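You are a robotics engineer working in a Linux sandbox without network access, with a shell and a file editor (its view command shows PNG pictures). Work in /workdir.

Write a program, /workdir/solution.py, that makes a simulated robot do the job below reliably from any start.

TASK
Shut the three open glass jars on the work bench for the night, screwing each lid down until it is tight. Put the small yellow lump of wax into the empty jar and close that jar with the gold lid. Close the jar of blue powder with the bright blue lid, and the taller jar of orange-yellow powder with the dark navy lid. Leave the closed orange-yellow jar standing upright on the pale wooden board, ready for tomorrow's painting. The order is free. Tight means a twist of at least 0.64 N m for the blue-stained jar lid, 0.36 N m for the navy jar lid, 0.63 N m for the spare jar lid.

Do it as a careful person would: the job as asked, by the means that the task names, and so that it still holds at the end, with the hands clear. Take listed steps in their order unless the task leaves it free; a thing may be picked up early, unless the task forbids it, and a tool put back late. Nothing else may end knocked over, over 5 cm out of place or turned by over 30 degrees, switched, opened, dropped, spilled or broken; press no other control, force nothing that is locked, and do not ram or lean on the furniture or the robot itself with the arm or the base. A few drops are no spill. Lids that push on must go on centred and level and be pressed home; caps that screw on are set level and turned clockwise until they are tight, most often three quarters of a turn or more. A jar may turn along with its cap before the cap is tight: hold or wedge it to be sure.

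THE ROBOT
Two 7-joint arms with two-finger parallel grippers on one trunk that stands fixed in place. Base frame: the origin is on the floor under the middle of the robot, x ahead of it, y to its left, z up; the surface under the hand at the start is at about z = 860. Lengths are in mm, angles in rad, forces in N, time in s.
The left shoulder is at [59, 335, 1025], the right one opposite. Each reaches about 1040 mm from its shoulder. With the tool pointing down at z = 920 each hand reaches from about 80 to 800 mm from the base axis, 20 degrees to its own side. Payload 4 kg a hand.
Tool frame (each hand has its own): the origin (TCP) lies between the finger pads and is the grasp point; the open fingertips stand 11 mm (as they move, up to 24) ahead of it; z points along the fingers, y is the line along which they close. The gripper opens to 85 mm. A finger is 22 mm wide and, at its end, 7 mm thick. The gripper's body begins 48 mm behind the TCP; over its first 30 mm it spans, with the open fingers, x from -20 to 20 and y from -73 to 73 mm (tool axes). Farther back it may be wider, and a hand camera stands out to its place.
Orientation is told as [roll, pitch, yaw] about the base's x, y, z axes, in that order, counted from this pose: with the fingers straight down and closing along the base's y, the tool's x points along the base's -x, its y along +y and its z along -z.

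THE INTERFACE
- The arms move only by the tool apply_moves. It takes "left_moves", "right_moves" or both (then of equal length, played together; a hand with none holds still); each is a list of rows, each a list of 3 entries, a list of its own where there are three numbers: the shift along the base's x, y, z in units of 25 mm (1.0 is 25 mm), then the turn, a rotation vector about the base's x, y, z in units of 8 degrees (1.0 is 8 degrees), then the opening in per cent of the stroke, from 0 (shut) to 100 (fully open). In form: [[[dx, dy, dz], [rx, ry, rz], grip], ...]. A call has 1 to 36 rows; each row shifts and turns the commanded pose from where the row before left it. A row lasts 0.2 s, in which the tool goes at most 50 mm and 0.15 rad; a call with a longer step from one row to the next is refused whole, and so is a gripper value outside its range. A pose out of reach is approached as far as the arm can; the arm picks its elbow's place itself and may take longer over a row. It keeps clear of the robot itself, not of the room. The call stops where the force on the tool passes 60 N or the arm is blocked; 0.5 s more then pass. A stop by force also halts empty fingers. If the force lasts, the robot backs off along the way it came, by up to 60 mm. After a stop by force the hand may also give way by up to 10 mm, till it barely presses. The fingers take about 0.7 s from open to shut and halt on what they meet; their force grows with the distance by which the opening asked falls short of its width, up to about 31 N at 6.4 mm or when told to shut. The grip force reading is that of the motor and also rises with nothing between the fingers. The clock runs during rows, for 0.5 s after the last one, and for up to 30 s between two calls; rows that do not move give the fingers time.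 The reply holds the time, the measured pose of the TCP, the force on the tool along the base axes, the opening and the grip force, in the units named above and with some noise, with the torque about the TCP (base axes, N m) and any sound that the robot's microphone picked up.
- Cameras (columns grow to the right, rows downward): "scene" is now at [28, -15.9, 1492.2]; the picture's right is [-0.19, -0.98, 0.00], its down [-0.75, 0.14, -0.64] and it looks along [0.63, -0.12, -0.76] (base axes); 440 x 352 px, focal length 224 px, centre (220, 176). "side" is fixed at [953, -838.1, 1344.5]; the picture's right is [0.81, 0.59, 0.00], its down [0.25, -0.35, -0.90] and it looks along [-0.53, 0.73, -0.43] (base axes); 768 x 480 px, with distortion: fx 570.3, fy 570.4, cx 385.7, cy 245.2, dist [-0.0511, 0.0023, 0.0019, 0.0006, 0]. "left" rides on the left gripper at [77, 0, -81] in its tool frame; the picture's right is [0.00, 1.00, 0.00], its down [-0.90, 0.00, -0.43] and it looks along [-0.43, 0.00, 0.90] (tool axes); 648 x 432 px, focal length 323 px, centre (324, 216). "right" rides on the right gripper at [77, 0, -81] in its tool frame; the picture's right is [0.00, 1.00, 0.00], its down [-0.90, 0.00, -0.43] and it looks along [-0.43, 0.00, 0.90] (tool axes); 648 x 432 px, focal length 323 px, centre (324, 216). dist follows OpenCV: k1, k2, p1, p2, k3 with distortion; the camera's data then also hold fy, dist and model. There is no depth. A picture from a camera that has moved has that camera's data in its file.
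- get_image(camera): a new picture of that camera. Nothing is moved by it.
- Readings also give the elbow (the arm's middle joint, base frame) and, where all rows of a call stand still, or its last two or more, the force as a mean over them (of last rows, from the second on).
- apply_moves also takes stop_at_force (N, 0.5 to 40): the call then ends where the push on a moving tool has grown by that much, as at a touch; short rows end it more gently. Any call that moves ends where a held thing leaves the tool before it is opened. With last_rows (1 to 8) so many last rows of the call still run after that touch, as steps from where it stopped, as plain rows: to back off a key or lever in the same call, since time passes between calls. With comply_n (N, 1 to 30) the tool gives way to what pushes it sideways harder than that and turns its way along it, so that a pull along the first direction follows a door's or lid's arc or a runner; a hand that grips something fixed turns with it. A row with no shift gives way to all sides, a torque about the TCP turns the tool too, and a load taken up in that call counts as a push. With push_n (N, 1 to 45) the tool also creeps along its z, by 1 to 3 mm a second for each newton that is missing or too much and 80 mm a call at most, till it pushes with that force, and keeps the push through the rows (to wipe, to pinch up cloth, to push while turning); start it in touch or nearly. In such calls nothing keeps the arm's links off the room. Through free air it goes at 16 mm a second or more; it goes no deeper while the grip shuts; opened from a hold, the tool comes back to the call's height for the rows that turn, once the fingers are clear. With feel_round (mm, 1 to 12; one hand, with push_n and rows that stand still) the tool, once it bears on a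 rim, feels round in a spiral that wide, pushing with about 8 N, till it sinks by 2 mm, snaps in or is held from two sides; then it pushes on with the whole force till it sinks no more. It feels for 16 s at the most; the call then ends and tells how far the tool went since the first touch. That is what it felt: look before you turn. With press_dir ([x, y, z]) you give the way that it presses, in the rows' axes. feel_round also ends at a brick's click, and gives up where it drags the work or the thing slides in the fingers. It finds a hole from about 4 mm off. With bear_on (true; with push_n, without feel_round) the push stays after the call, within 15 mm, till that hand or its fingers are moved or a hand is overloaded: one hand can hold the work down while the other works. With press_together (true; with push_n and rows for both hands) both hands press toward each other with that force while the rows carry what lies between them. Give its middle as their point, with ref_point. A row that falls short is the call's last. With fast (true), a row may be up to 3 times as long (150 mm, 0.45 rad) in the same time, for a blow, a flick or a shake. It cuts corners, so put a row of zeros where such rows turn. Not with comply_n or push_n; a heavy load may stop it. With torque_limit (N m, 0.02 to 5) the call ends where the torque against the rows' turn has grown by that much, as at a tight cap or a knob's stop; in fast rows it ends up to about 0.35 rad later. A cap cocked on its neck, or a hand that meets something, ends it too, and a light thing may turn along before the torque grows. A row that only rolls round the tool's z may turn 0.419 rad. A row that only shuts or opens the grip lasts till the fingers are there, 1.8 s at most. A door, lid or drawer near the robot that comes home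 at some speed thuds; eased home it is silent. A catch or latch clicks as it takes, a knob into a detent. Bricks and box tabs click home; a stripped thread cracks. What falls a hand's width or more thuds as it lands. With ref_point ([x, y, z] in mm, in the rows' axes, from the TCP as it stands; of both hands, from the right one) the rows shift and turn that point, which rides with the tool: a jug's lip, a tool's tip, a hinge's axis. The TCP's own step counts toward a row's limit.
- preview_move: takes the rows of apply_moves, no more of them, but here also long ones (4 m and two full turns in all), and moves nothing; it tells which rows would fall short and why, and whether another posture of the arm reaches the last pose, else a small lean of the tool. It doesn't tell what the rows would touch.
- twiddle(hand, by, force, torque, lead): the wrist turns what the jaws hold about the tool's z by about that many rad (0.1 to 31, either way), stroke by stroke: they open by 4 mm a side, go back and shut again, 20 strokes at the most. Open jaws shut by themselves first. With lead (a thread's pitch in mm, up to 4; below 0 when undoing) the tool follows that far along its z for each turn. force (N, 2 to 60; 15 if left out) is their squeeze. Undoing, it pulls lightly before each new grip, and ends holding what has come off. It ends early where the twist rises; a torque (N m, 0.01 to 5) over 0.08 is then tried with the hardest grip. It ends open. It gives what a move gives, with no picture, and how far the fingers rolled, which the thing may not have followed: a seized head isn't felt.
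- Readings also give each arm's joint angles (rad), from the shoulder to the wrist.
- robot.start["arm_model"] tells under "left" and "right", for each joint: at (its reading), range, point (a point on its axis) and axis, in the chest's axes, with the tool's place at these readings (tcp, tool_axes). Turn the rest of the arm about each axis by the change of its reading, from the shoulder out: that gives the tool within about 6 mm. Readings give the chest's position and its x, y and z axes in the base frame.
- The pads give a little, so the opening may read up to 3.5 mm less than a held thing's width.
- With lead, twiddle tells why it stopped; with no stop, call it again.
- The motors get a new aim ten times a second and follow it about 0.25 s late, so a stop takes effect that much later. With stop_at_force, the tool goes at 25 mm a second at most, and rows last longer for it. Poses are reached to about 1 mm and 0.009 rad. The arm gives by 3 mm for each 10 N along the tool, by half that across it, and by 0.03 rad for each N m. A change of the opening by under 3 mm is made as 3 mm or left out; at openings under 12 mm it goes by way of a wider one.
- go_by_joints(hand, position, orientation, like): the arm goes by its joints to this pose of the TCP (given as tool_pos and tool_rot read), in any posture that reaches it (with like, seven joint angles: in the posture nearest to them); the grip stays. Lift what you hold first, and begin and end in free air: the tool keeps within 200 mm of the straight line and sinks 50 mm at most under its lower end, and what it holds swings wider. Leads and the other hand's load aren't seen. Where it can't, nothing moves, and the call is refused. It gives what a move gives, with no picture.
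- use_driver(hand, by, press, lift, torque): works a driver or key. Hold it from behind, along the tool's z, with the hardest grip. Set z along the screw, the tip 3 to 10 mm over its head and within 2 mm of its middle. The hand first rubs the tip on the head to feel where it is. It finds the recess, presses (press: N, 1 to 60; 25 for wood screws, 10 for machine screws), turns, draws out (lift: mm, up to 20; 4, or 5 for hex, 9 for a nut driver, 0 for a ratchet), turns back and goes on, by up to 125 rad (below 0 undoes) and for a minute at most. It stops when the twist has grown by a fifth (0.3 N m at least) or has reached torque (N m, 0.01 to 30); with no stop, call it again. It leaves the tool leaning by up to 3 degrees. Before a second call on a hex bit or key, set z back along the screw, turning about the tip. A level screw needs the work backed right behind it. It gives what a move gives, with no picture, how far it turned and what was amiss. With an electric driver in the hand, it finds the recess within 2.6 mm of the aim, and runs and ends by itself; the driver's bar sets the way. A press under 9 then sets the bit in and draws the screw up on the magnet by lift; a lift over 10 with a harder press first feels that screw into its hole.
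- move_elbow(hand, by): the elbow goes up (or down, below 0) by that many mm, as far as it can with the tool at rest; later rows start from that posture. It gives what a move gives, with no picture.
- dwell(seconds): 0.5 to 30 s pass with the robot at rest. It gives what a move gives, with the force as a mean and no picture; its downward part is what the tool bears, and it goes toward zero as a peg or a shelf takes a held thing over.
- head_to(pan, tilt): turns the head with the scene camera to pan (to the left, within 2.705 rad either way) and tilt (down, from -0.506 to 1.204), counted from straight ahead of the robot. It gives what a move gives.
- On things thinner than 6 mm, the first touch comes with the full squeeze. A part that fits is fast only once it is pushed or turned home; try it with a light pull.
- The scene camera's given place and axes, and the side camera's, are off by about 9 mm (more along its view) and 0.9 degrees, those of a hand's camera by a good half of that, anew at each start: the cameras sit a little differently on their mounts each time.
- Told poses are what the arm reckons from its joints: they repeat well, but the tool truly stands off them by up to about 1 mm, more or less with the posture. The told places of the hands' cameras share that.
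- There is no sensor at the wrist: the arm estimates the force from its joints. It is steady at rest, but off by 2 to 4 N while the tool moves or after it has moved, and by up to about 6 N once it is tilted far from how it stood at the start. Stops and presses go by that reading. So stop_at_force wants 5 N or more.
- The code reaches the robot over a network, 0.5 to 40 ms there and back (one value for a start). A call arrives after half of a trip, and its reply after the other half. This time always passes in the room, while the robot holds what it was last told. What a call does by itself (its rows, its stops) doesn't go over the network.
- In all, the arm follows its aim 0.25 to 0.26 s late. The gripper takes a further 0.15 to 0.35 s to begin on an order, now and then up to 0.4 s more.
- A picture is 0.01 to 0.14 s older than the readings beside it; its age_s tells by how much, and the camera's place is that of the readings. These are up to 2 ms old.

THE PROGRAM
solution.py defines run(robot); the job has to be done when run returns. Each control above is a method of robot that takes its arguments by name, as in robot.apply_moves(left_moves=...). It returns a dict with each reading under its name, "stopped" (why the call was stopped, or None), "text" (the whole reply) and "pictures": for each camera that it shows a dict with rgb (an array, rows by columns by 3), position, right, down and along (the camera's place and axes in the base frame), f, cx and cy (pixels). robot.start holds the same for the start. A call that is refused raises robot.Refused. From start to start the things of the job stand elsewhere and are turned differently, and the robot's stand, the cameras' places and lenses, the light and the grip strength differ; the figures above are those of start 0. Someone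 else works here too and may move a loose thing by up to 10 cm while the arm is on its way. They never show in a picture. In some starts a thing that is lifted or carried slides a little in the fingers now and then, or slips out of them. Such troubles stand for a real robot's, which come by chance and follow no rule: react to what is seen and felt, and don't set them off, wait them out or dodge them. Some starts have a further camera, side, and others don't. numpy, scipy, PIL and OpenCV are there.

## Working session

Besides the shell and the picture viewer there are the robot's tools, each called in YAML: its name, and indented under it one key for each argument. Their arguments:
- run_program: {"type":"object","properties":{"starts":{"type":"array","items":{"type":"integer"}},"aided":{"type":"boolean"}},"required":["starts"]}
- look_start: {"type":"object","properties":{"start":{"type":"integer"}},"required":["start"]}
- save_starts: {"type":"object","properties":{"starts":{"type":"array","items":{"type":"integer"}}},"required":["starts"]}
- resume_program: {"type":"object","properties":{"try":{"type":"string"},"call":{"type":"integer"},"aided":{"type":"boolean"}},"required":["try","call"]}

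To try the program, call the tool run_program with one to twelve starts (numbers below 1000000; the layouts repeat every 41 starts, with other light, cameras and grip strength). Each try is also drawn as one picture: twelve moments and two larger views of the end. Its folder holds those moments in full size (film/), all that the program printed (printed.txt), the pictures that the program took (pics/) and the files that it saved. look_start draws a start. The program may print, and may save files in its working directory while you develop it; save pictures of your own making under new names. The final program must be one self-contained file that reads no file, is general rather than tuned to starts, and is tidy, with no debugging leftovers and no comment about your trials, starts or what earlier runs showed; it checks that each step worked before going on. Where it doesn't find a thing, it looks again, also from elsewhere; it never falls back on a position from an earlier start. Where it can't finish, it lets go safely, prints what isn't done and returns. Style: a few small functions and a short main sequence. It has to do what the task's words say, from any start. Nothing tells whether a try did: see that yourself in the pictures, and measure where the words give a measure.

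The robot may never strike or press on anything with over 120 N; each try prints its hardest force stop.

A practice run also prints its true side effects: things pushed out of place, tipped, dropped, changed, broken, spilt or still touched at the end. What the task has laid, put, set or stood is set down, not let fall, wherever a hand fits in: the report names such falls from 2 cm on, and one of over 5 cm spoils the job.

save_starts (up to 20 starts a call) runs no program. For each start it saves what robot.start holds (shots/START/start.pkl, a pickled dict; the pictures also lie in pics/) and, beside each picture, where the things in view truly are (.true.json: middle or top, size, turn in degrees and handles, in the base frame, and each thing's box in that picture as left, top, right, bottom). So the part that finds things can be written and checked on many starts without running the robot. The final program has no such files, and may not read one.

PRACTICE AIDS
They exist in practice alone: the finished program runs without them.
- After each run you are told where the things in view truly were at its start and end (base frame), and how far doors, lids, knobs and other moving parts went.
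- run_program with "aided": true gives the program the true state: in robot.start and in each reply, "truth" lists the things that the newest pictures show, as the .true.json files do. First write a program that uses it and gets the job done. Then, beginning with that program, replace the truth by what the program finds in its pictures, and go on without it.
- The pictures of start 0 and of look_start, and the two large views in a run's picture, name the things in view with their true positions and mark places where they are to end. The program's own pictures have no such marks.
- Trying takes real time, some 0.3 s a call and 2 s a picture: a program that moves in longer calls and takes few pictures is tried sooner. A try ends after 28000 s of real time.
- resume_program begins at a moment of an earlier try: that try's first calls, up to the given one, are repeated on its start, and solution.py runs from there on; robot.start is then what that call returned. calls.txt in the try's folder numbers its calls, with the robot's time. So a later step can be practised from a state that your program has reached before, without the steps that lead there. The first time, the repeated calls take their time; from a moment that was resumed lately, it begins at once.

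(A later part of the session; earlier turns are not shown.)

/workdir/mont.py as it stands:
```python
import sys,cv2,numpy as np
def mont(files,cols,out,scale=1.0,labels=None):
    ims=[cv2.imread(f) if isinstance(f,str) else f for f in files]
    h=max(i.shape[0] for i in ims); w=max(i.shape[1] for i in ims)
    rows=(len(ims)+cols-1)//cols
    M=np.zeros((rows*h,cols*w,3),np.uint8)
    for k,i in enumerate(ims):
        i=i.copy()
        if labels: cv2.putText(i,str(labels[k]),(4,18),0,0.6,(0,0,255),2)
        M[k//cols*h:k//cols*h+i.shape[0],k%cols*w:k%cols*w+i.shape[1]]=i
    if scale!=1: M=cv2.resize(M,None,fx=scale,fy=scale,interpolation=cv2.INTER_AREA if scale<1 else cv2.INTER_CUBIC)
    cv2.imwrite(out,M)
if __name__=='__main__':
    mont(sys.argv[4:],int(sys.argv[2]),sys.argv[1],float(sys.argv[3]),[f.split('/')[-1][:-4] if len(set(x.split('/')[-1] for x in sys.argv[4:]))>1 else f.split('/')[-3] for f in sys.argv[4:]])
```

View /workdir/v/a.png

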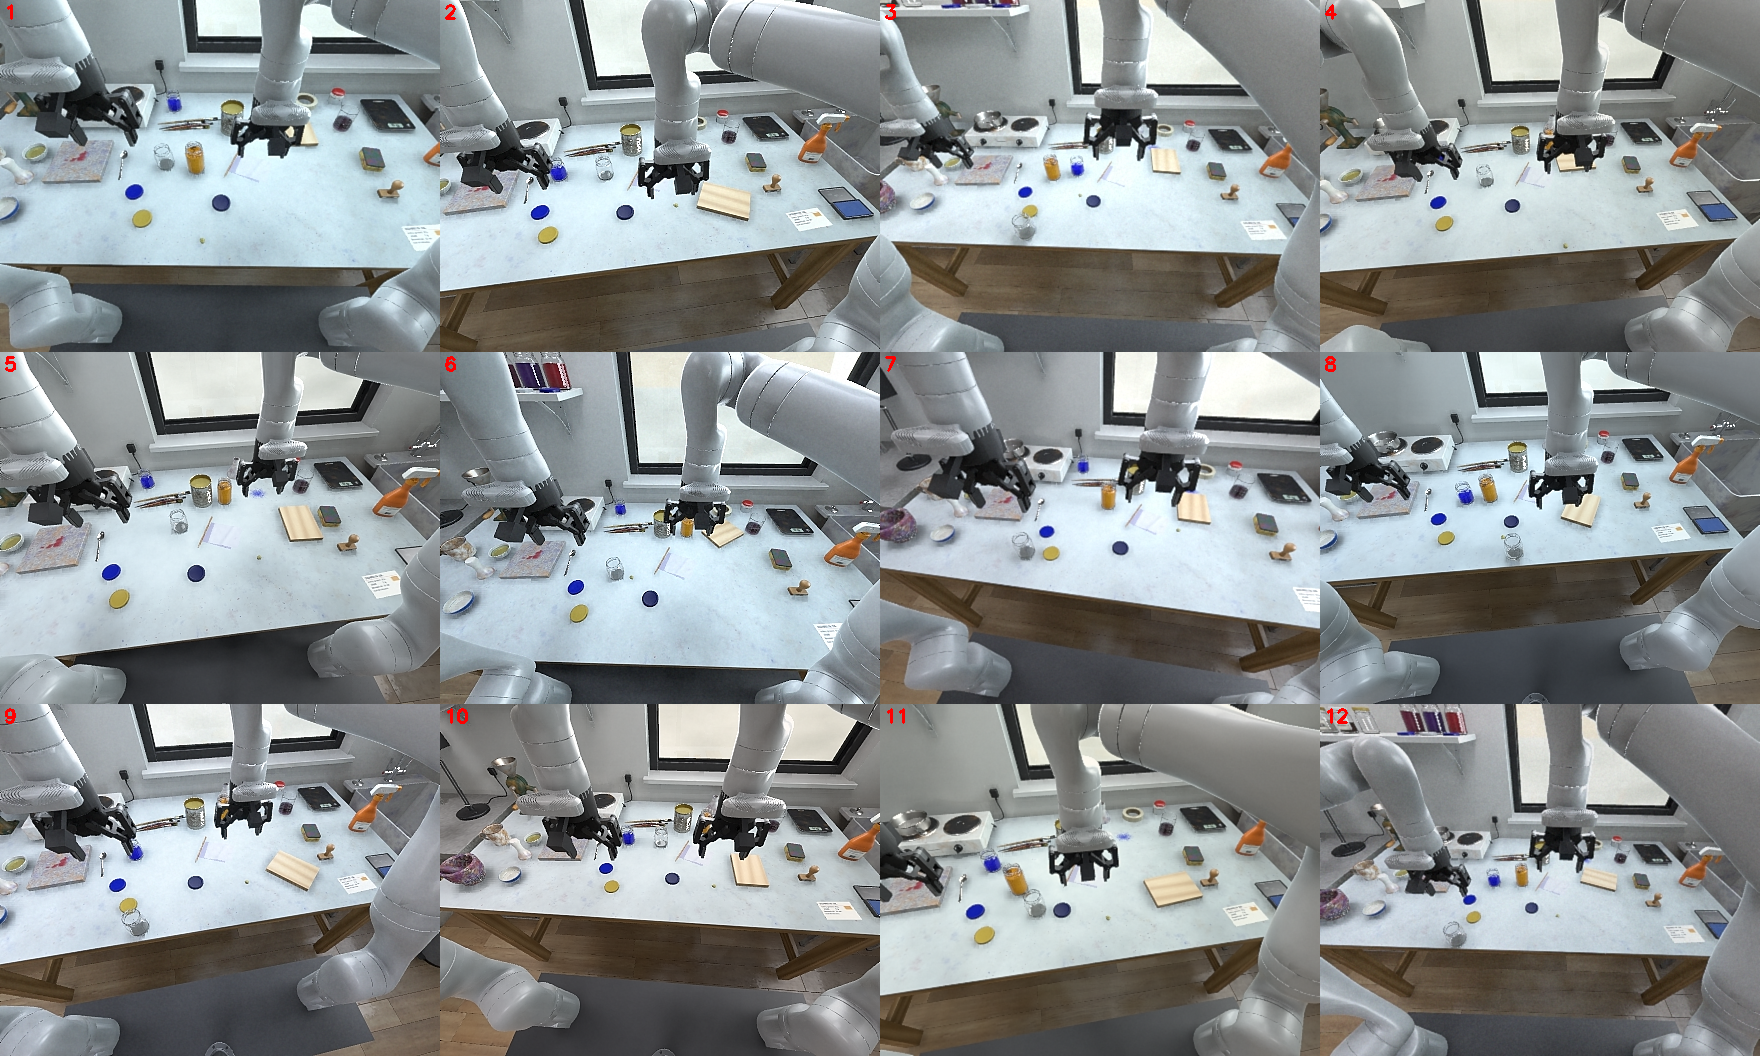

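View /workdir/v/b.png

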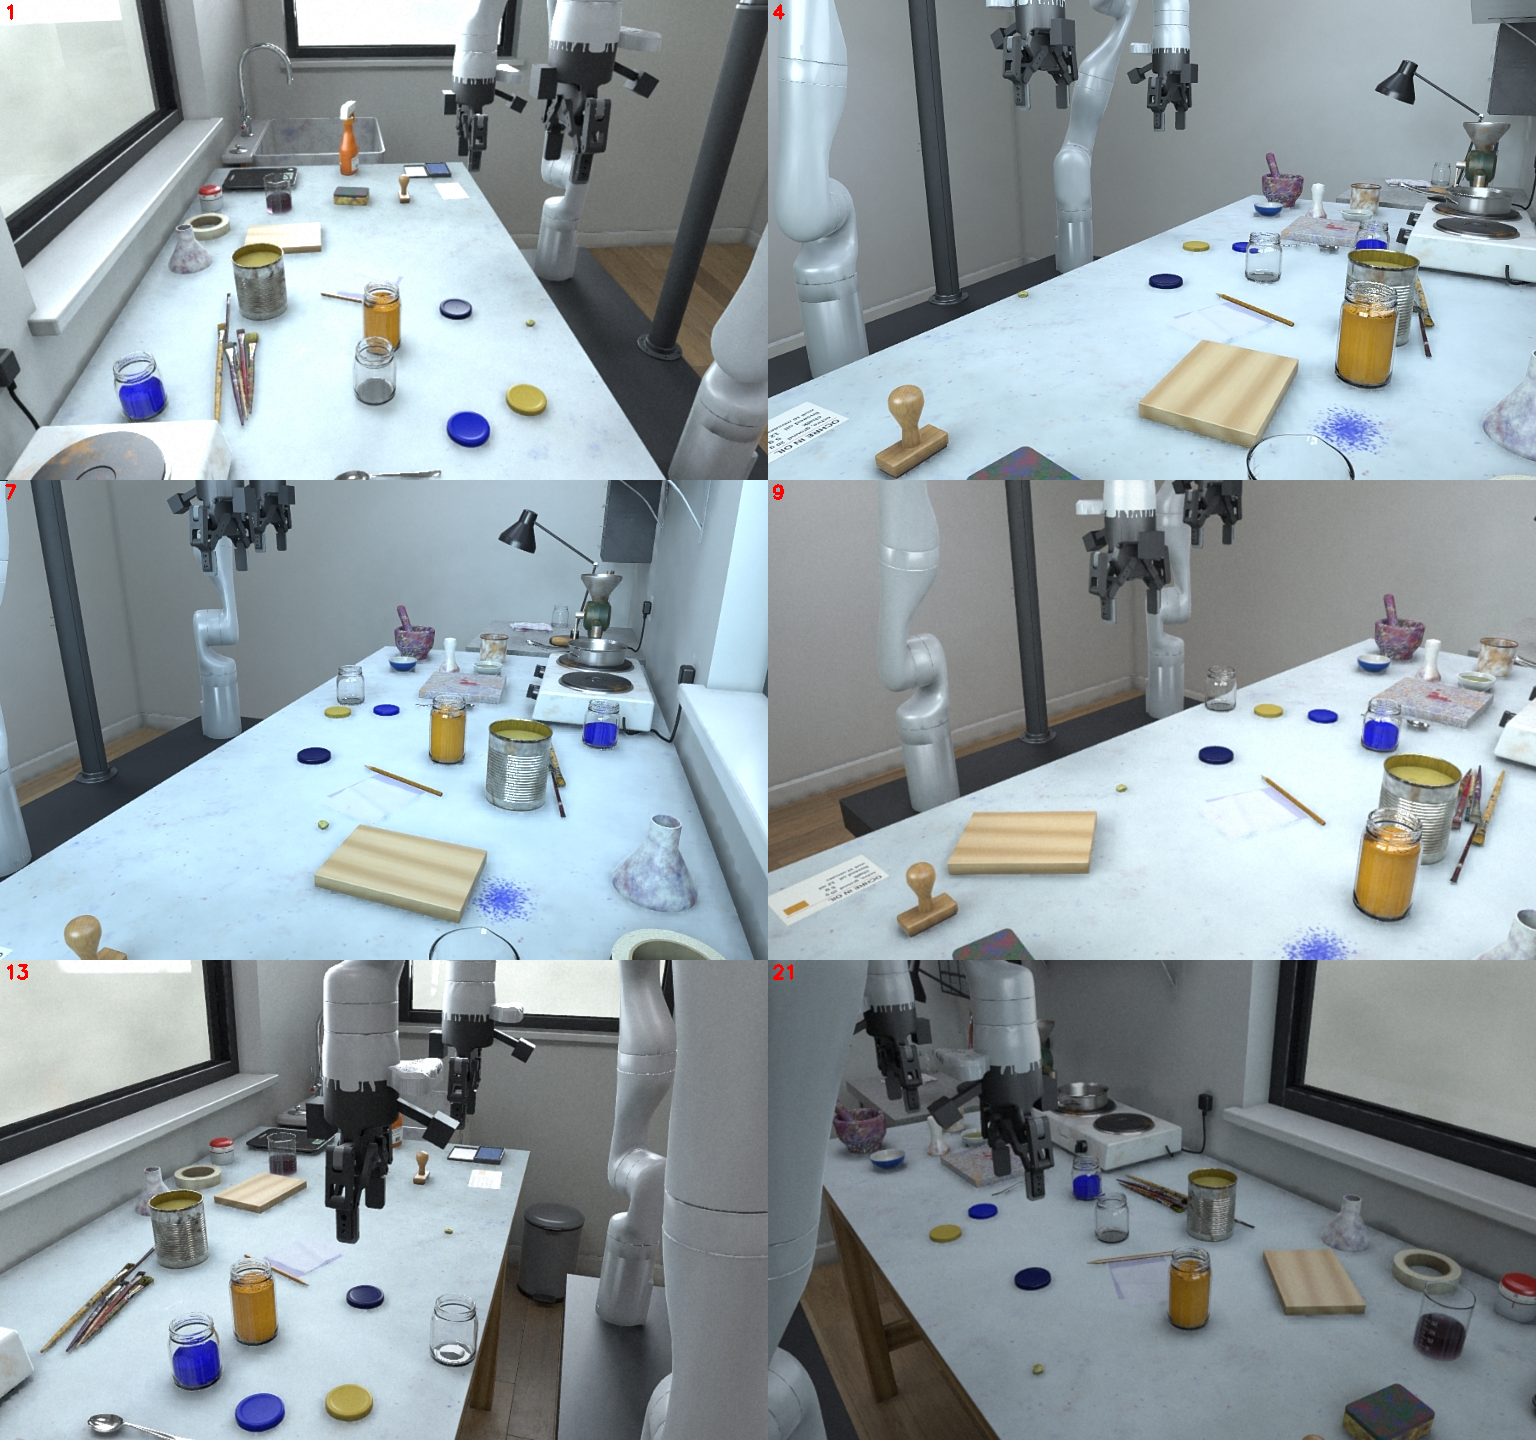

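```bash
cd /workdir; cat > base.py <<'E'
import numpy as np, cv2, os, pickle
from scipy.spatial.transform import Rotation as Rot
DOWN = np.diag([-1.0, 1.0, -1.0])
def axes(rpy): return Rot.from_euler('xyz', rpy).as_matrix() @ DOWN
def rpy(R): return Rot.from_matrix(R @ DOWN.T).as_euler('xyz')
def frame(head, tilt, spin=0.0):
    return Rot.from_euler('ZYZ', [head, -tilt, spin]).as_matrix() @ DOWN
class Bot:
    def __init__(s, robot):
        s.r = robot; s.last = robot.start; s.grip = {'left': 100, 'right': 100}; s.n = 0
    def call(s, name, **k):
        out = getattr(s.r, name)(**k)
        if 'left_tool_pos' in out: s.last = out
        return out
    def pose(s, h): return np.array(s.last[h + '_tool_pos']), axes(s.last[h + '_tool_rot'])
    def rows(s, h, p, R, step=30, turn=0.12):
        p0, R0 = s.pose(h)
        d = np.asarray(p, float) - p0; w = Rot.from_matrix(R @ R0.T).as_rotvec()
        n = int(max(1, np.ceil(np.linalg.norm(d) / step), np.ceil(np.linalg.norm(w) / turn)))
        return [[list(d / n / 25), list(np.degrees(w) / n / 8), s.grip[h]]] * n
    def move(s, h, p, R=None, step=30, turn=0.12, **k):
        if R is None: R = s.pose(h)[1]
        rows = s.rows(h, p, R, step, turn)
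        for i in range(0, len(rows), 36):
            o = s.call('apply_moves', **{h + '_moves': rows[i:i + 36]}, **k)
            if o['stopped']: print('STOP', o['stopped']); break
        return o
    def jaws(s, h, g):
        s.grip[h] = g
        return s.call('apply_moves', **{h + '_moves': [[[0, 0, 0], [0, 0, 0], g]] * 2})
    def pic(s, c):
        o = s.call('get_image', camera=c)
        return o['pictures'][c]
    def show(s, h, tag=''):
        l = s.last
        print(tag, 't', l['time'], h, l[h + '_tool_pos'], l[h + '_tool_rot'], 'F', l[h + '_wrist_force'], 'T', l[h + '_torque'], 'gap', l[h + '_finger_gap'], l[h + '_grip_force'], 'q', l[h + '_joint angles'], 'stop', l['stopped'])
E
cat > e1.py <<'E'
def run(robot):
    print(os.getcwd(), os.listdir('.'), [a for a in dir(robot) if not a.startswith('_')])
    b = Bot(robot)
    o = b.move('left', [400, 300, 1200], DOWN); print(o['text']); print(o.keys(), o['pictures'].keys())
    o = b.call('get_image', camera='left'); print(o['text']); print(o.keys())
    # right hand side on, left hand looks at it
    o = b.call('go_by_joints', hand='left', position=[400, 200, 1130], orientation=list(rpy(frame(-np.pi/2, 1.15)))); print(o['text'])
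    b.move('right', [400, -60, 1100], frame(0, 0)); b.show('right')
    b.pic('left')
    b.jaws('right', 20); b.pic('left')
    b.move('right', [400, -60, 1100], frame(np.pi/2, 0)); b.show('right')
    b.pic('left'); b.pic('right')
    b.jaws('right', 72); b.pic('left'); b.pic('right')
    b.jaws('right', 100); b.pic('left'); b.pic('right')
    b.pic('side'); b.pic('scene')
    print(b.call('preview_move', right_moves=[[[30, 0, 0], [0, 0, 0], 100]]))
E
cat base.py e1.py > solution.py
```

```text
(no output)
```

run_program:
  starts: [0]
  aided: true

```text
start 0: the program ran to its end; ended at 24 s after 19 calls; force stops 0; side effects: none; picture: runs/003_start0/film.png
truly, at the start (base frame, mm): wax lump middle [580.0, -327.0, 865.0], turned 104.0 degrees; spare jar middle [407.0, 74.0, 903.0], turned 94.0 degrees; blue pigment jar middle [758.0, 269.0, 903.0], turned -118.0 degrees; ochre pigment jar middle [679.0, 103.0, 918.0], turned 159.0 degrees; birch painting panel middle [442.0, -428.0, 869.0], turned 162.0 degrees; spare jar lid middle [430.0, 250.0, 865.0], turned -90.0 degrees; blue-stained jar lid middle [530.0, 300.0, 865.0], turned -90.0 degrees; navy jar lid middle [490.0, 0.0, 865.0], turned -90.0 degrees; white tissue middle [647.0, -124.0, 861.0], its own corners [[618.0, -50.0, 861.0], [577.0, -162.0, 860.0], [675.0, -198.0, 860.0], [716.0, -86.0, 862.0]], 100% lying open; lilac tissue middle [649.0, -103.0, 860.0], its own corners [[627.0, -26.0, 860.0], [576.0, -135.0, 860.0], [671.0, -179.0, 860.0], [722.0, -71.0, 860.0]], 100% lying open; pigment spoon middle [650.0, 375.0, 867.0], turned 5.0 degrees; pencil middle [671.0, -42.0, 863.0], turned 157.0 degrees
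truly, at the end (base frame, mm): wax lump middle [580.0, -327.0, 865.0], turned 104.0 degrees; spare jar middle [407.0, 74.0, 903.0], turned 94.0 degrees; blue pigment jar middle [758.0, 269.0, 903.0], turned -118.0 degrees; ochre pigment jar middle [679.0, 103.0, 918.0], turned 159.0 degrees; birch painting panel middle [442.0, -428.0, 869.0], turned 162.0 degrees; navy jar lid middle [490.0, 0.0, 865.0], turned -90.0 degrees; spare jar lid middle [430.0, 250.0, 865.0], turned -90.0 degrees; blue-stained jar lid middle [530.0, 300.0, 865.0], turned -90.0 degrees; lilac tissue middle [649.0, -103.0, 860.0], its own corners [[627.0, -26.0, 860.0], [576.0, -135.0, 860.0], [671.0, -179.0, 860.0], [722.0, -71.0, 860.0]], 100% lying open; white tissue middle [647.0, -124.0, 861.0], its own corners [[618.0, -50.0, 861.0], [577.0, -162.0, 860.0], [675.0, -198.0, 860.0], [716.0, -86.0, 862.0]], 100% lying open; pencil middle [671.0, -42.0, 863.0], turned 157.0 degrees; pigment spoon middle [650.0, 375.0, 867.0], turned 5.0 degrees
None
{'stopped': None, 'text': 'right hand would fall short: row 1 (row 1: joint 6, 7 at its end (1 is at the shoulder); short by 748.0 mm and 0.0 rad; no clear posture reaches the last pose from here)', 'right hand would fall short': 'row 1 (row 1: joint 6, 7 at its end (1 is at the shoulder); short by 748.0 mm and 0.0 rad; no clear posture reaches the last pose from here)', 'truth': [{'name': 'wax lump', 'centre': [580.0, -327.0, 865.0], 'size': [18.0, 16.0, 10.0], 'yaw': 104.0, 'tilt': 0, 'foot_top_z': [860.0, 870.0]}, {'name': 'spare jar', 'centre': [407.0, 74.0, 903.0], 'size': [67.0, 67.0, 86.0], 'yaw': 94.0, 'tilt': 0, 'foot_top_z': [860.0, 946.0]}, {'name': 'blue pigment jar', 'centre': [758.0, 269.0, 903.0], 'size': [67.0, 67.0, 86.0], 'yaw':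 -118.0, 'tilt': 0, 'foot_top_z': [860.0, 946.0]}, {'name': 'ochre pigment jar', 'centre': [679.0, 103.0, 918.0], 'size': [67.0, 67.0, 116.0], 'yaw': 159.0, 'tilt': 0, 'foot_top_z': [860.0, 976.0]}, {'name': 'birch painting panel', 'centre': [442.0, -428.0, 869.0], 'size': [180.0, 130.0, 18.0], 'yaw': 162.0, 'tilt': 0, 'foot_top_z': [860.0, 878.0]}, {'name': 'navy jar lid', 'centre': [490.0, 0.0, 865.0], 'size': [64.0, 63.0, 10.0], 'yaw': -90.0, 'tilt': 0, 'foot_top_z': [860.0, 870.0]}, {'name': 'spare jar lid', 'centre': [430.0, 250.0, 865.0], 'size': [62.0, 61.0, 10.0], 'yaw': -90.0, 'tilt': 0, 'foot_top_z': [860.0, 870.0]}, {'name': 'blue-stained jar lid', 'centre': [530.0, 300.0, 865.0], 'size': [62.0, 61.0, 10.0], 'yaw': -90.0, 'tilt': 0, 'foot_top_z': [860.0, 870.0]}, {'name': 'lilac tissue', 'centre': [649.0, -103.0, 860.0], 'corners': [[722.0, -71.0, 860.0], [627.0, -26.0, 860.0], [576.0, -135.0, 860.0], [671.0, -179.0, 860.0]], 'top_z': 860.0, 'own_corners': [[627.0, -26.0, 860.0], [576.0, -135.0, 860.0], [671.0, -179.0, 860.0], [722.0, -71.0, 860.0]], 'lies_open': 1.0}, {'name': 'white tissue', 'centre': [647.0, -124.0, 861.0], 'corners': [[716.0, -86.0, 862.0], [618.0, -50.0, 861.0], [577.0, -162.0, 860.0], [675.0, -198.0, 860.0]], 'top_z': 863.0, 'own_corners': [[618.0, -50.0, 861.0], [577.0, -162.0, 860.0], [675.0, -198.0, 860.0], [716.0, -86.0, 862.0]], 'lies_open': 1.0}, {'name': 'pencil', 'centre': [671.0, -42.0, 863.0], 'size': [172.0, 7.0, 6.0], 'yaw': 157.0, 'tilt': 0, 'foot_top_z': [860.0, 866.0]}, {'name': 'pigment spoon', 'centre': [650.0, 375.0, 867.0], 'size': [140.0, 29.0, 14.0], 'yaw': 5.0, 'tilt': 0, 'foot_top_z': [860.0, 874.0], 'handles': [[631.0, 373.0, 867.0]]}], 'pictures': {}}
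```

```bash
cd /workdir; ls -R runs/003_start0 | head -70; cut -c1-400 runs/003_start0/printed.txt | head -90; cut -c1-200 runs/003_start0/calls.txt
```

```text
runs/003_start0:
calls.txt
film
film.png
pics
printed.txt
solution.py

runs/003_start0/film:
00_0s.png
01_0s.png
02_13s.png
03_13s.png
04_13s.png
05_20s.png
06_20s.png
07_24s.png
08_24s.png
09_24s.png
10_24s.png
11_24s.png

runs/003_start0/pics:
000_left.json
000_left.png
000_right.json
000_right.png
000_scene.json
000_scene.png
000_side.json
000_side.png
002_left.json
002_left.png
006_left.json
006_left.png
008_left.json
008_left.png
011_left.json
011_left.png
012_right.json
012_right.png
014_left.json
014_left.png
015_right.json
015_right.png
017_left.json
017_left.png
018_right.json
018_right.png
019_side.json
019_side.png
020_scene.json
020_scene.png
/workdir/runs/003_start0 ['.link', 'solution.py', 'printed.txt', 'pics'] ['Refused', 'start']
time: 1.0
left_tool_pos: [400.3, 300.2, 1200.7]
left_tool_rot: [0.0, 0.0, 0.002]
left_wrist_force: [0.2, -1.2, 0.3]
left_torque: [0.11, 0.15, 0.02]
left_finger_gap: 85.1
left_grip_force: 0.1
left_joint angles: [-0.171, 0.093, -0.29, 1.269, 0.026, 1.782, 3.028]
left_elbow: [95.9, 342.0, 1444.1]
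right_tool_pos: [366.9, -84.0, 1185.4]
right_tool_rot: [0.0, -0.002, -0.002]
right_wrist_force: [-0.1, 0.2, 0.1]
right_torque: [-0.05, 0.02, -0.03]
right_finger_gap: 85.1
right_grip_force: 0.0
right_joint angles: [0.609, 0.204, -0.086, 1.183, 0.019, 1.754, 2.449]
right_elbow: [132.0, -286.1, 1437.0]
left joints allow a turn about the tool's z of: [0.0, -6.109]
chest position: [0.0, -0.1, 1024.8]
chest axes: [[1.0, 0.0, 0.0], [0.0, 1.0, 0.0], [0.0, 0.0, 1.0]]
head pan, tilt: [-0.187, 0.871]
dict_keys(['stopped', 'text', 'time', 'left_tool_pos', 'left_tool_rot', 'left_wrist_force', 'left_torque', 'left_finger_gap', 'left_grip_force', 'left_joint angles', 'left_elbow', 'right_tool_pos', 'right_tool_rot', 'right_wrist_force', 'right_torque', 'right_finger_gap', 'right_grip_force', 'right_joint angles', 'right_elbow', "left joints allow a turn about the tool's z of", 'chest position', 'c
taken
dict_keys(['stopped', 'text', 'taken', 'truth', 'pictures'])
time: 13.0
left_tool_pos: [399.6, 200.2, 1129.5]
left_tool_rot: [0.012, -1.15, -1.583]
left_wrist_force: [-2.1, -1.4, 1.6]
left_torque: [0.17, -0.01, 0.38]
left_finger_gap: 85.1
left_grip_force: 0.0
left_joint angles: [-0.602, 0.279, -0.222, 1.888, -0.96, 1.602, -0.894]
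left_elbow: [151.0, 399.0, 1429.9]
right_tool_pos: [367.0, -83.9, 1185.3]
right_tool_rot: [0.0, -0.002, -0.002]
right_wrist_force: [0.7, -1.2, -1.0]
right_torque: [0.21, 0.12, -0.03]
right_finger_gap: 85.1
right_grip_force: 0.1
right_joint angles: [0.609, 0.204, -0.087, 1.183, 0.019, 1.754, 2.449]
right_elbow: [132.0, -286.1, 1437.0]
chest position: [0.0, -0.1, 1024.8]
chest axes: [[1.0, 0.0, 0.0], [0.0, 1.0, 0.0], [0.0, 0.0, 1.0]]
head pan, tilt: [-0.187, 0.871]
 t 14.3 right [399.4, -59.3, 1100.4] [-0.002, 0.0, -0.002] F [1.0, 0.2, 0.9] T [0.1, 0.27, 0.02] gap 85.1 0.0 q [0.6, 0.293, -0.099, 1.335, 0.031, 1.513, 2.442] stop None
 t 20.1 right [399.7, -59.8, 1099.4] [0.001, 0.002, 1.515] F [0.0, 0.4, 0.9] T [0.14, 0.02, -0.08] gap 17.1 0.1 q [0.026, 0.995, -1.981, 1.314, 1.047, 2.053, 3.061] stop None
{'stopped': None, 'text': 'right hand would fall short: row 1 (row 1: joint 6, 7 at its end (1 is at the shoulder); short by 748.0 mm and 0.0 rad; no clear posture reaches the last pose from here)', 'right hand would fall short': 'row 1 (row 1: joint 6, 7 at its end (1 is at the shoulder); short by 748.0 mm and 0.0 rad; no clear posture reaches the last pose from here)', 'truth': [{'name': 'wax lu
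1 1.0 s apply_moves
2 1.0 s get_image
3 13.0 s go_by_joints
4 14.3 s apply_moves
5 14.4 s get_image
6 16.3 s apply_moves
7 16.4 s get_image
8 20.1 s apply_moves
9 20.1 s get_image
10 20.2 s get_image
11 21.9 s apply_moves
12 22.0 s get_image
13 22.0 s get_image
14 23.6 s apply_moves
15 23.6 s get_image
16 23.6 s get_image
17 23.7 s get_image
18 23.7 s get_image
19 23.8 s preview_move
```

```bash
cd /workdir; P=runs/003_start0/pics; python3 mont.py v/a.png 3 1 $P/006_left.png $P/008_left.png $P/011_left.png $P/014_left.png $P/017_left.png $P/012_right.png; cat $P/006_left.json; echo; cat $P/011_left.json
```

```text
{"position": [401.6, 305.9, 1094.3], "right": [1.0, -0.0026, 0.005], "down": [-0.005, 0.0224, 0.9997], "along": [-0.0027, -0.9997, 0.0224], "f": 322.7, "cx": 324.0, "cy": 216.0, "age_s": 0.026}
{"position": [401.6, 306.0, 1094.3], "right": [1.0, -0.0026, 0.005], "down": [-0.0049, 0.0223, 0.9997], "along": [-0.0027, -0.9997, 0.0223], "f": 322.7, "cx": 324.0, "cy": 216.0, "age_s": 0.032}
```

View /workdir/v/a.png

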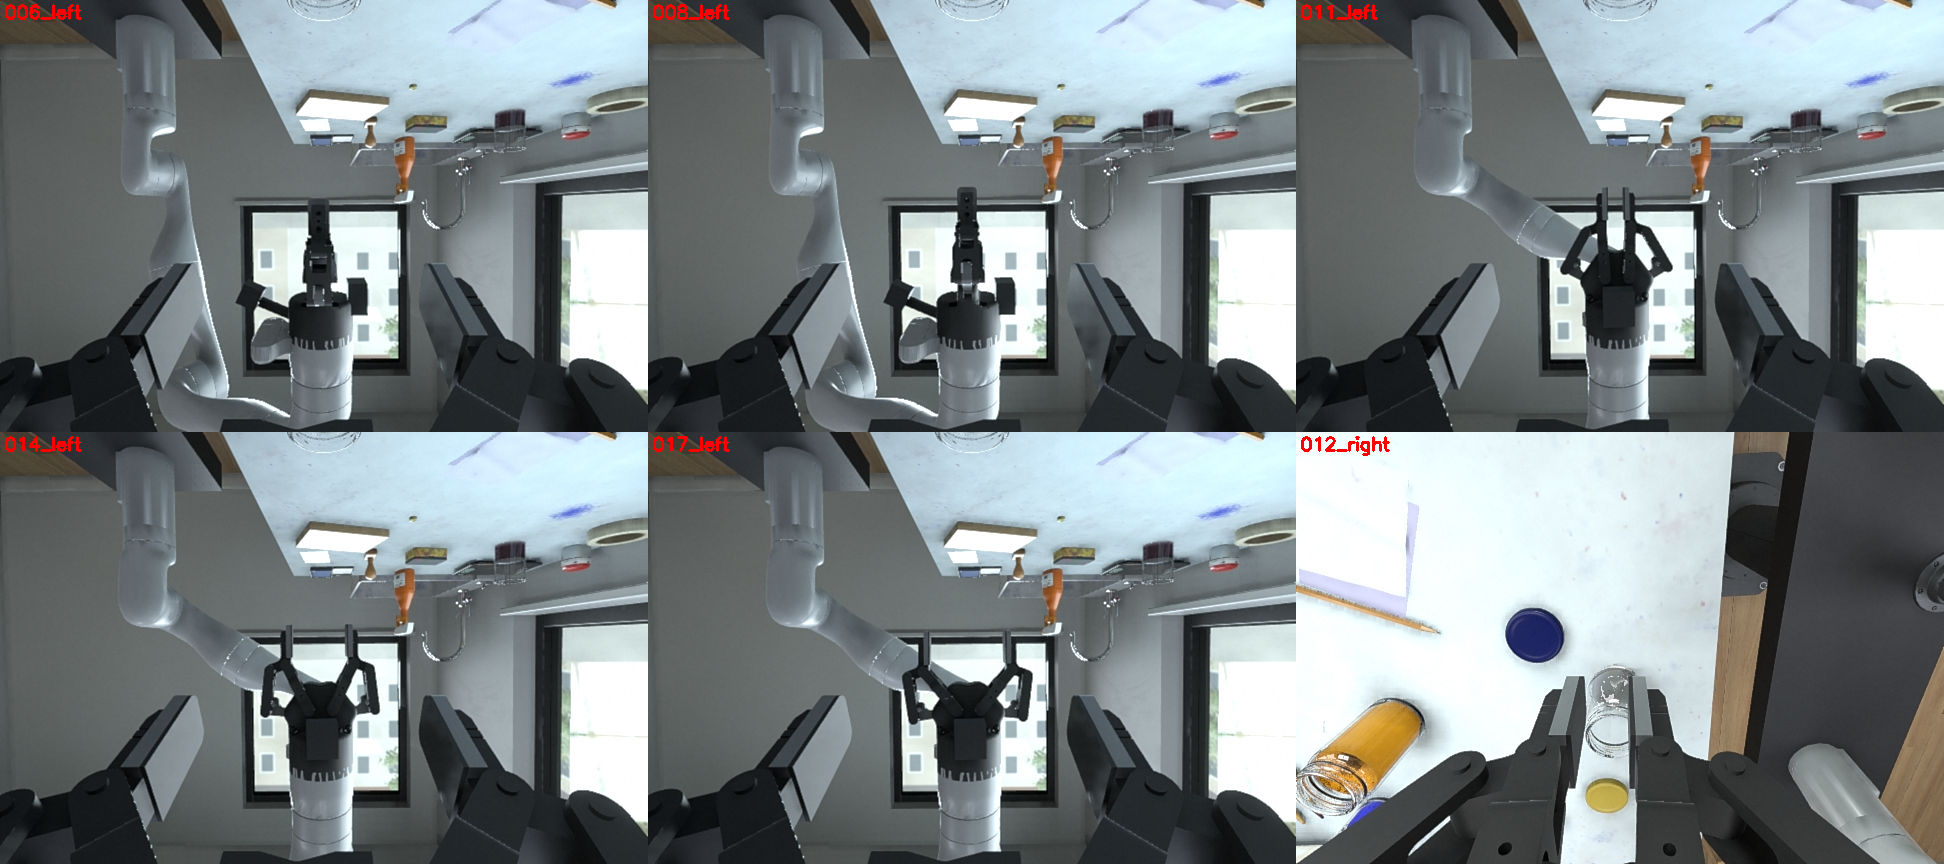

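```bash
cd /workdir; cat > g.py <<'E'
import json,cv2,numpy as np
from base import *
from mont import mont
def ortho(f,p,R,ax,off=0):
    c=json.load(open(f+'.json')); im=cv2.imread(f+'.png')
    s=3
    u,v=np.meshgrid(np.arange(-130*s,130*s)/s,np.arange(-250*s,40*s)/s)
    X=p+u[...,None]*R[:,ax]+v[...,None]*R[:,2]
    d=X-np.array(c['position']); z=d@np.array(c['along'])
    o=cv2.remap(im,(c['cx']+c['f']*(d@np.array(c['right']))/z).astype('f4'),(c['cy']+c['f']*(d@np.array(c['down']))/z).astype('f4'),cv2.INTER_CUBIC)
    o=(255*(o/255.)**0.6).astype('u1')
    for a in range(-120,130,20):
        cv2.line(o,((a+130)*s,0),((a+130)*s,999),(0,255,255),1); cv2.putText(o,str(a),((a+130)*s,850),0,0.4,(0,0,255),1)
    for a in range(-240,40,20):
        cv2.line(o,(0,(a+250)*s),(999,(a+250)*s),(0,255,255),1); cv2.putText(o,str(a),(0,(a+250)*s),0,0.4,(0,0,255),1)
    return o
P='runs/003_start0/pics/'
a=ortho(P+'008_left',np.array([399.4,-59.3,1100.4]),axes([-0.002,0,-0.002]),0)
p=np.array([399.7,-59.8,1099.4]);R=axes([0.001,0.002,1.515])
mont([a,ortho(P+'011_left',p,R,1),ortho(P+'014_left',p,R,1),ortho(P+'017_left',p,R,1)],2,'v/a.png',0.9)
E
python3 g.py
```

```text
(no output)
```

View /workdir/v/a.png

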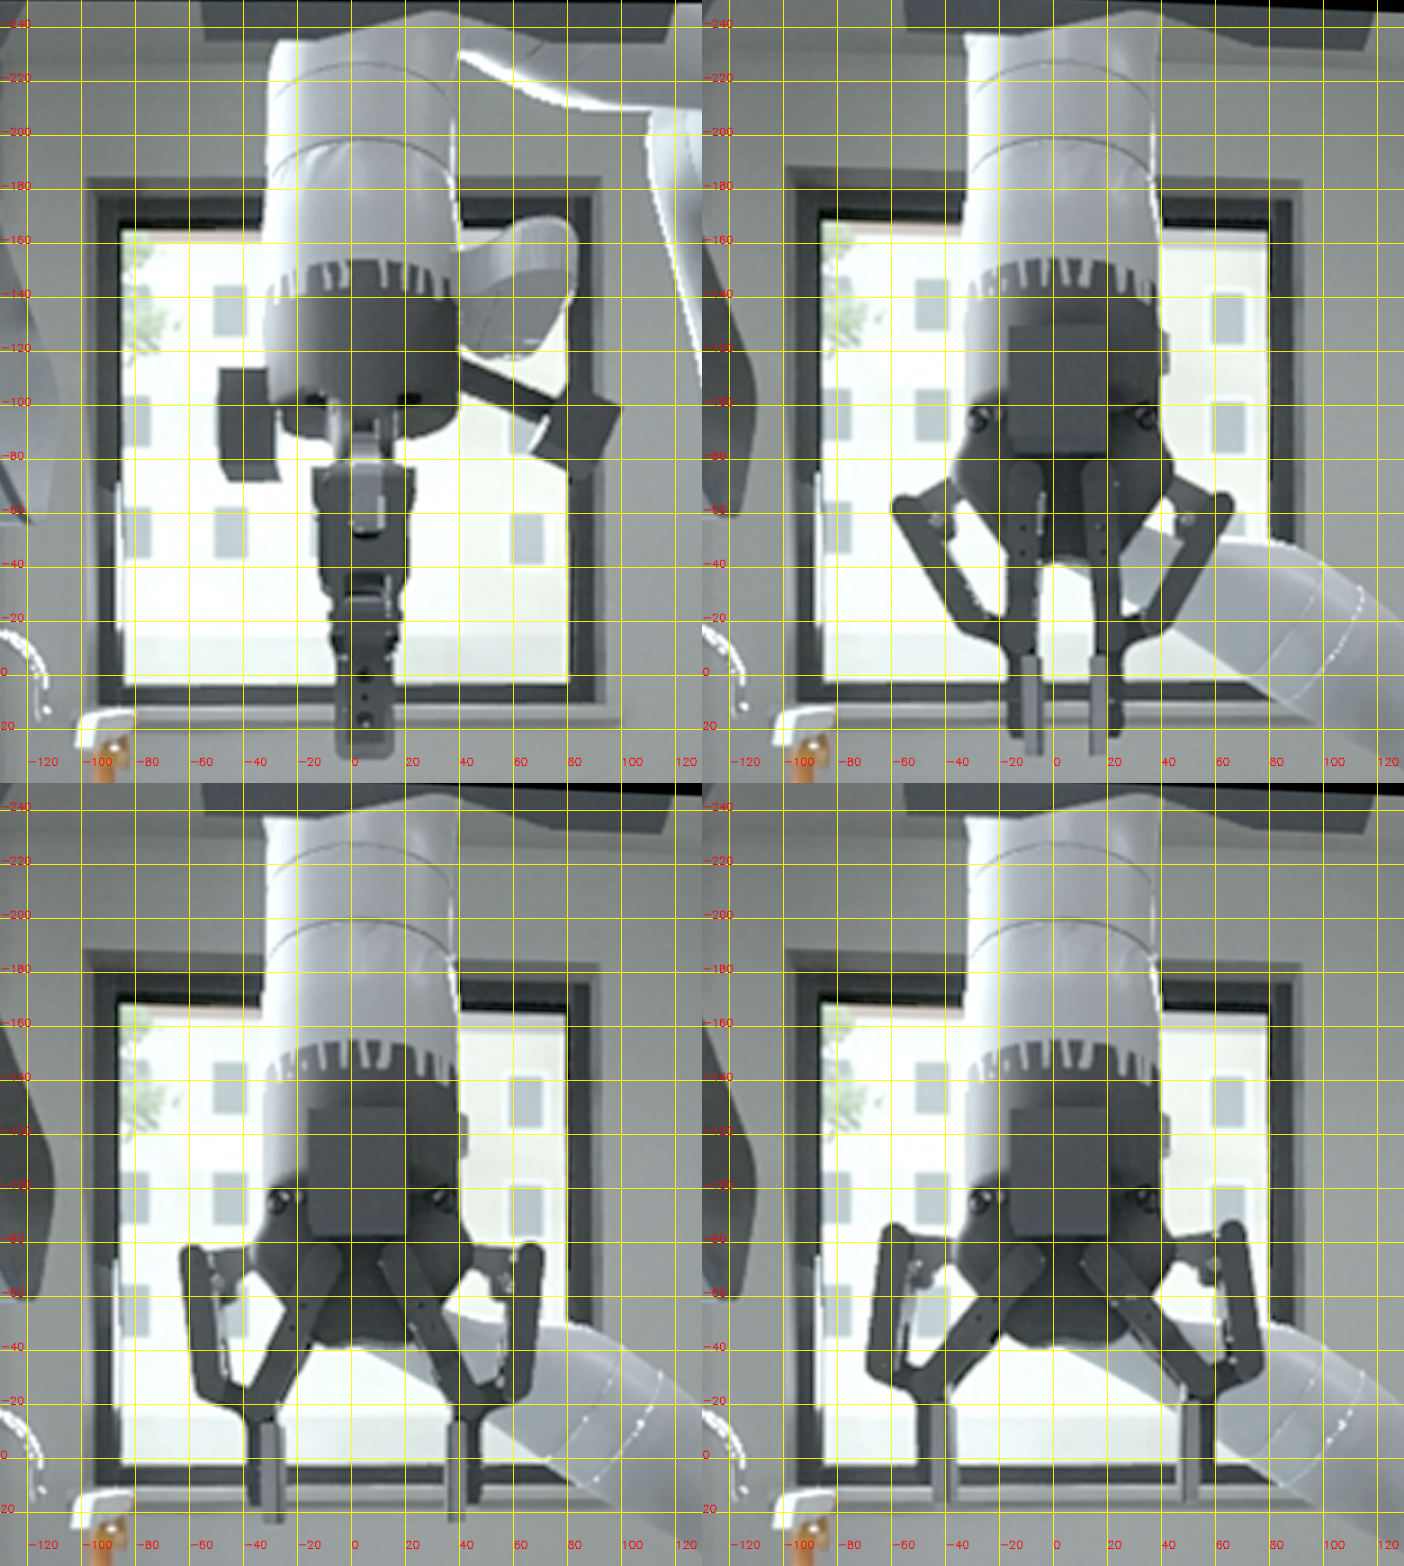

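```bash
cd /workdir; cat >> base.py <<'E'
    def goto(s, h, p, R):
        q = Arm(s.r.start, h, s.last).solve(np.asarray(p, float), R)
        print('ik', None if q is None else q.round(2))
        return s.call('go_by_joints', hand=h, position=[float(v) for v in p], orientation=[float(v) for v in rpy(R)], like=[float(v) for v in q])
    def true(s, name):
        for t in s.last.get('truth', []):
            if t['name'] == name: return t
def turn(axis, a):
    x, y, z = axis
    K = np.array([[0, -z, y], [z, 0, -x], [-y, x, 0]])
    return np.eye(3) + np.sin(a) * K + (1 - np.cos(a)) * K @ K
MODEL = None
class Arm:
    def __init__(s, start, h, last=None):
        m = (start.get('arm_model') or MODEL)[h]
        o = np.array(start['chest position']); s.at = np.array(m['at'])
        s.lo, s.hi = np.array(m['range']).T
        s.pt = np.array(m['point']) + o; s.ax = np.array(m['axis']); s.ax /= np.linalg.norm(s.ax, axis=1)[:, None]
        s.tcp = np.array(m['tcp']) + o; s.R = np.array(m['tool_axes']).T
    def fk(s, q):
        R, t, P, A = np.eye(3), np.zeros(3), [], []
        for c, a, d in zip(s.pt, s.ax, q - s.at):
            P.append(R @ c + t); A.append(R @ a)
            R = R @ turn(a, d); t = P[-1] - R @ c
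        return R @ s.tcp + t, R @ s.R, np.array(P), np.array(A)
    def solve(s, p, R):
        w = p - 310 * R[:, 2] - s.pt[1]
        best = None
        for q7 in (0, -2, 2):
            q = np.array([np.arctan2(w[1], w[0]) * s.ax[0, 2], 0.5, 0, 1.5, 0, 1.0, q7])
            for _ in range(80):
                t, Q, P, A = s.fk(q)
                e = np.r_[(p - t) / 300, Rot.from_matrix(R @ Q.T).as_rotvec()]
                J = np.vstack([np.cross(A, t - P).T / 300, A.T])
                J = np.vstack([J, [0, 0, .05, 0, 0, 0, 0]]); ee = np.r_[e, -.05 * q[2]]
                d = np.linalg.solve(J.T @ J + 1e-3 * np.eye(7), J.T @ ee)
                q = np.clip(q + d * min(1, .4 / max(abs(d).max(), 1e-9)), s.lo + .05, s.hi - .05)
                if abs(d).max() < 1e-3: break
            if np.linalg.norm(e) < 0.005 and (best is None or abs(q[4]) + abs(q[6]) < abs(best[4]) + abs(best[6])): best = q
        return best
def top(az): return frame(az + np.pi, 0)
def side(head, tilt): return frame(head, tilt, np.pi)
E
python3 - <<'E'
import pickle,json
s=pickle.load(open('/workdir/shots/0/start.pkl','rb'))
t=open('/workdir/base.py').read().replace('MODEL = None','MODEL = '+repr(s['arm_model']))
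open('/workdir/base.py','w').write(t)
for i in range(30):
    s=pickle.load(open(f'/workdir/shots/{i}/start.pkl','rb'))
    print(i,[(c,p['rgb'].shape[:2],p['f'],p['cx'],p['cy'],'dist' in p) for c,p in s['pictures'].items() if c!='side'])
E
cat > e2.py <<'E'
def run(robot):
    b = Bot(robot); rad = np.radians
    J = np.array([407, 74, 860.]); L = np.array([430, 250, 860.]); Z = np.array([0, 0, 1.])
    H = rad(75)
    R = side(H, rad(77)); d = np.array([np.cos(H), np.sin(H), 0])
    b.goto('right', J - 90 * d + 200 * Z, R); b.show('right')
    b.move('right', J - 70 * d + 62 * Z, R); b.show('right'); b.pic('right')
    b.move('right', J - 4 * d + 47 * Z, R, step=10, stop_at_force=10); b.show('right'); b.pic('right')
    b.jaws('right', 0); b.show('right'); b.pic('right')
    b.goto('left', L + 200 * Z, top(H)); b.show('left'); b.pic('left')
    b.move('left', L + 50 * Z, top(H)); b.pic('left')
    b.move('left', L + 19.5 * Z, top(H), step=8); b.show('left'); b.pic('left')
    b.jaws('left', 0); b.show('left'); b.pic('left')
    b.move('left', L + 160 * Z, top(H)); b.show('left'); b.pic('left')
    b.move('left', J + 160 * Z, top(H)); b.show('left'); b.pic('left'); b.pic('right')
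    b.move('left', J + 112 * Z, top(H), step=10); b.show('left'); b.pic('left'); b.pic('right')
    for a in (-.5, -.8, -1.1, -1.5, .5, .8):
        print(a, b.call('preview_move', left_moves=b.rows('left', J + 96 * Z, top(H + a)))['text'])
    o = b.move('left', J + 90 * Z, top(H), step=2, stop_at_force=8); print(o['text']); b.pic('left'); b.pic('right'); b.pic('side')
E
cat base.py e2.py > solution.py
```

```text
0 [('scene', (352, 440), 224.3, 220.0, 176.0, False), ('right', (432, 648), 322.7, 324.0, 216.0, False), ('left', (432, 648), 322.7, 324.0, 216.0, False)]
1 [('scene', (352, 440), 221.0, 220.0, 176.0, False), ('right', (432, 648), 322.7, 324.0, 216.0, False), ('left', (432, 648), 322.7, 324.0, 216.0, False)]
2 [('scene', (352, 440), 224.5, 220.0, 176.0, False), ('right', (432, 648), 322.7, 324.0, 216.0, False), ('left', (432, 648), 322.7, 324.0, 216.0, False)]
3 [('scene', (352, 440), 194.6, 220.0, 176.0, False), ('right', (432, 648), 322.7, 324.0, 216.0, False), ('left', (432, 648), 322.7, 324.0, 216.0, False)]
4 [('scene', (352, 440), 189.4, 220.0, 176.0, False), ('right', (432, 648), 322.7, 324.0, 216.0, False), ('left', (432, 648), 322.7, 324.0, 216.0, False)]
5 [('scene', (352, 440), 189.5, 220.0, 176.0, False), ('right', (432, 648), 322.7, 324.0, 216.0, False), ('left', (432, 648), 322.7, 324.0, 216.0, False)]
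6 [('scene', (352, 440), 175.5, 220.0, 176.0, False), ('right', (432, 648), 322.7, 324.0, 216.0, False), ('left', (432, 648), 322.7, 324.0, 216.0, False)]
7 [('scene', (352, 440), 205.2, 220.0, 176.0, False), ('right', (432, 648), 322.7, 324.0, 216.0, False), ('left', (432, 648), 322.7, 324.0, 216.0, False)]
8 [('scene', (352, 440), 195.1, 220.0, 176.0, False), ('right', (432, 648), 322.7, 324.0, 216.0, False), ('left', (432, 648), 322.7, 324.0, 216.0, False)]
9 [('scene', (352, 440), 198.8, 220.0, 176.0, False), ('right', (432, 648), 322.7, 324.0, 216.0, False), ('left', (432, 648), 322.7, 324.0, 216.0, False)]
10 [('scene', (352, 440), 187.5, 220.0, 176.0, False), ('right', (432, 648), 322.7, 324.0, 216.0, False), ('left', (432, 648), 322.7, 324.0, 216.0, False)]
11 [('scene', (352, 440), 218.9, 220.0, 176.0, False), ('right', (432, 648), 322.7, 324.0, 216.0, False), ('left', (432, 648), 322.7, 324.0, 216.0, False)]
12 [('scene', (352, 440), 174.8, 220.0, 176.0, False), ('right', (432, 648), 322.7, 324.0, 216.0, False), ('left', (432, 648), 322.7, 324.0, 216.0, False)]
13 [('scene', (352, 440), 190.5, 220.0, 176.0, False), ('right', (432, 648), 322.7, 324.0, 216.0, False), ('left', (432, 648), 322.7, 324.0, 216.0, False)]
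14 [('scene', (352, 440), 221.8, 220.0, 176.0, False), ('right', (432, 648), 322.7, 324.0, 216.0, False), ('left', (432, 648), 322.7, 324.0, 216.0, False)]
15 [('scene', (352, 440), 196.6, 220.0, 176.0, False), ('right', (432, 648), 322.7, 324.0, 216.0, False), ('left', (432, 648), 322.7, 324.0, 216.0, False)]
16 [('scene', (352, 440), 208.9, 220.0, 176.0, False), ('right', (432, 648), 322.7, 324.0, 216.0, False), ('left', (432, 648), 322.7, 324.0, 216.0, False)]
17 [('scene', (352, 440), 164.5, 220.0, 176.0, False), ('right', (432, 648), 322.7, 324.0, 216.0, False), ('left', (432, 648), 322.7, 324.0, 216.0, False)]
18 [('scene', (352, 440), 226.2, 220.0, 176.0, False), ('right', (432, 648), 322.7, 324.0, 216.0, False), ('left', (432, 648), 322.7, 324.0, 216.0, False)]
19 [('scene', (352, 440), 200.0, 220.0, 176.0, False), ('right', (432, 648), 322.7, 324.0, 216.0, False), ('left', (432, 648), 322.7, 324.0, 216.0, False)]
20 [('scene', (352, 440), 195.0, 220.0, 176.0, False), ('right', (432, 648), 322.7, 324.0, 216.0, False), ('left', (432, 648), 322.7, 324.0, 216.0, False)]
21 [('scene', (352, 440), 190.0, 220.0, 176.0, False), ('right', (432, 648), 322.7, 324.0, 216.0, False), ('left', (432, 648), 322.7, 324.0, 216.0, False)]
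22 [('scene', (352, 440), 219.0, 220.0, 176.0, False), ('right', (432, 648), 322.7, 324.0, 216.0, False), ('left', (432, 648), 322.7, 324.0, 216.0, False)]
23 [('scene', (352, 440), 187.6, 220.0, 176.0, False), ('right', (432, 648), 322.7, 324.0, 216.0, False), ('left', (432, 648), 322.7, 324.0, 216.0, False)]
24 [('scene', (352, 440), 191.9, 220.0, 176.0, False), ('right', (432, 648), 322.7, 324.0, 216.0, False), ('left', (432, 648), 322.7, 324.0, 216.0, False)]
25 [('scene', (352, 440), 219.9, 220.0, 176.0, False), ('right', (432, 648), 322.7, 324.0, 216.0, False), ('left', (432, 648), 322.7, 324.0, 216.0, False)]
26 [('scene', (352, 440), 185.3, 220.0, 176.0, False), ('right', (432, 648), 322.7, 324.0, 216.0, False), ('left', (432, 648), 322.7, 324.0, 216.0, False)]
27 [('scene', (352, 440), 214.6, 220.0, 176.0, False), ('right', (432, 648), 322.7, 324.0, 216.0, False), ('left', (432, 648), 322.7, 324.0, 216.0, False)]
28 [('scene', (352, 440), 210.4, 220.0, 176.0, False), ('right', (432, 648), 322.7, 324.0, 216.0, False), ('left', (432, 648), 322.7, 324.0, 216.0, False)]
29 [('scene', (352, 440), 191.2, 220.0, 176.0, False), ('right', (432, 648), 322.7, 324.0, 216.0, False), ('left', (432, 648), 322.7, 324.0, 216.0, False)]
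```

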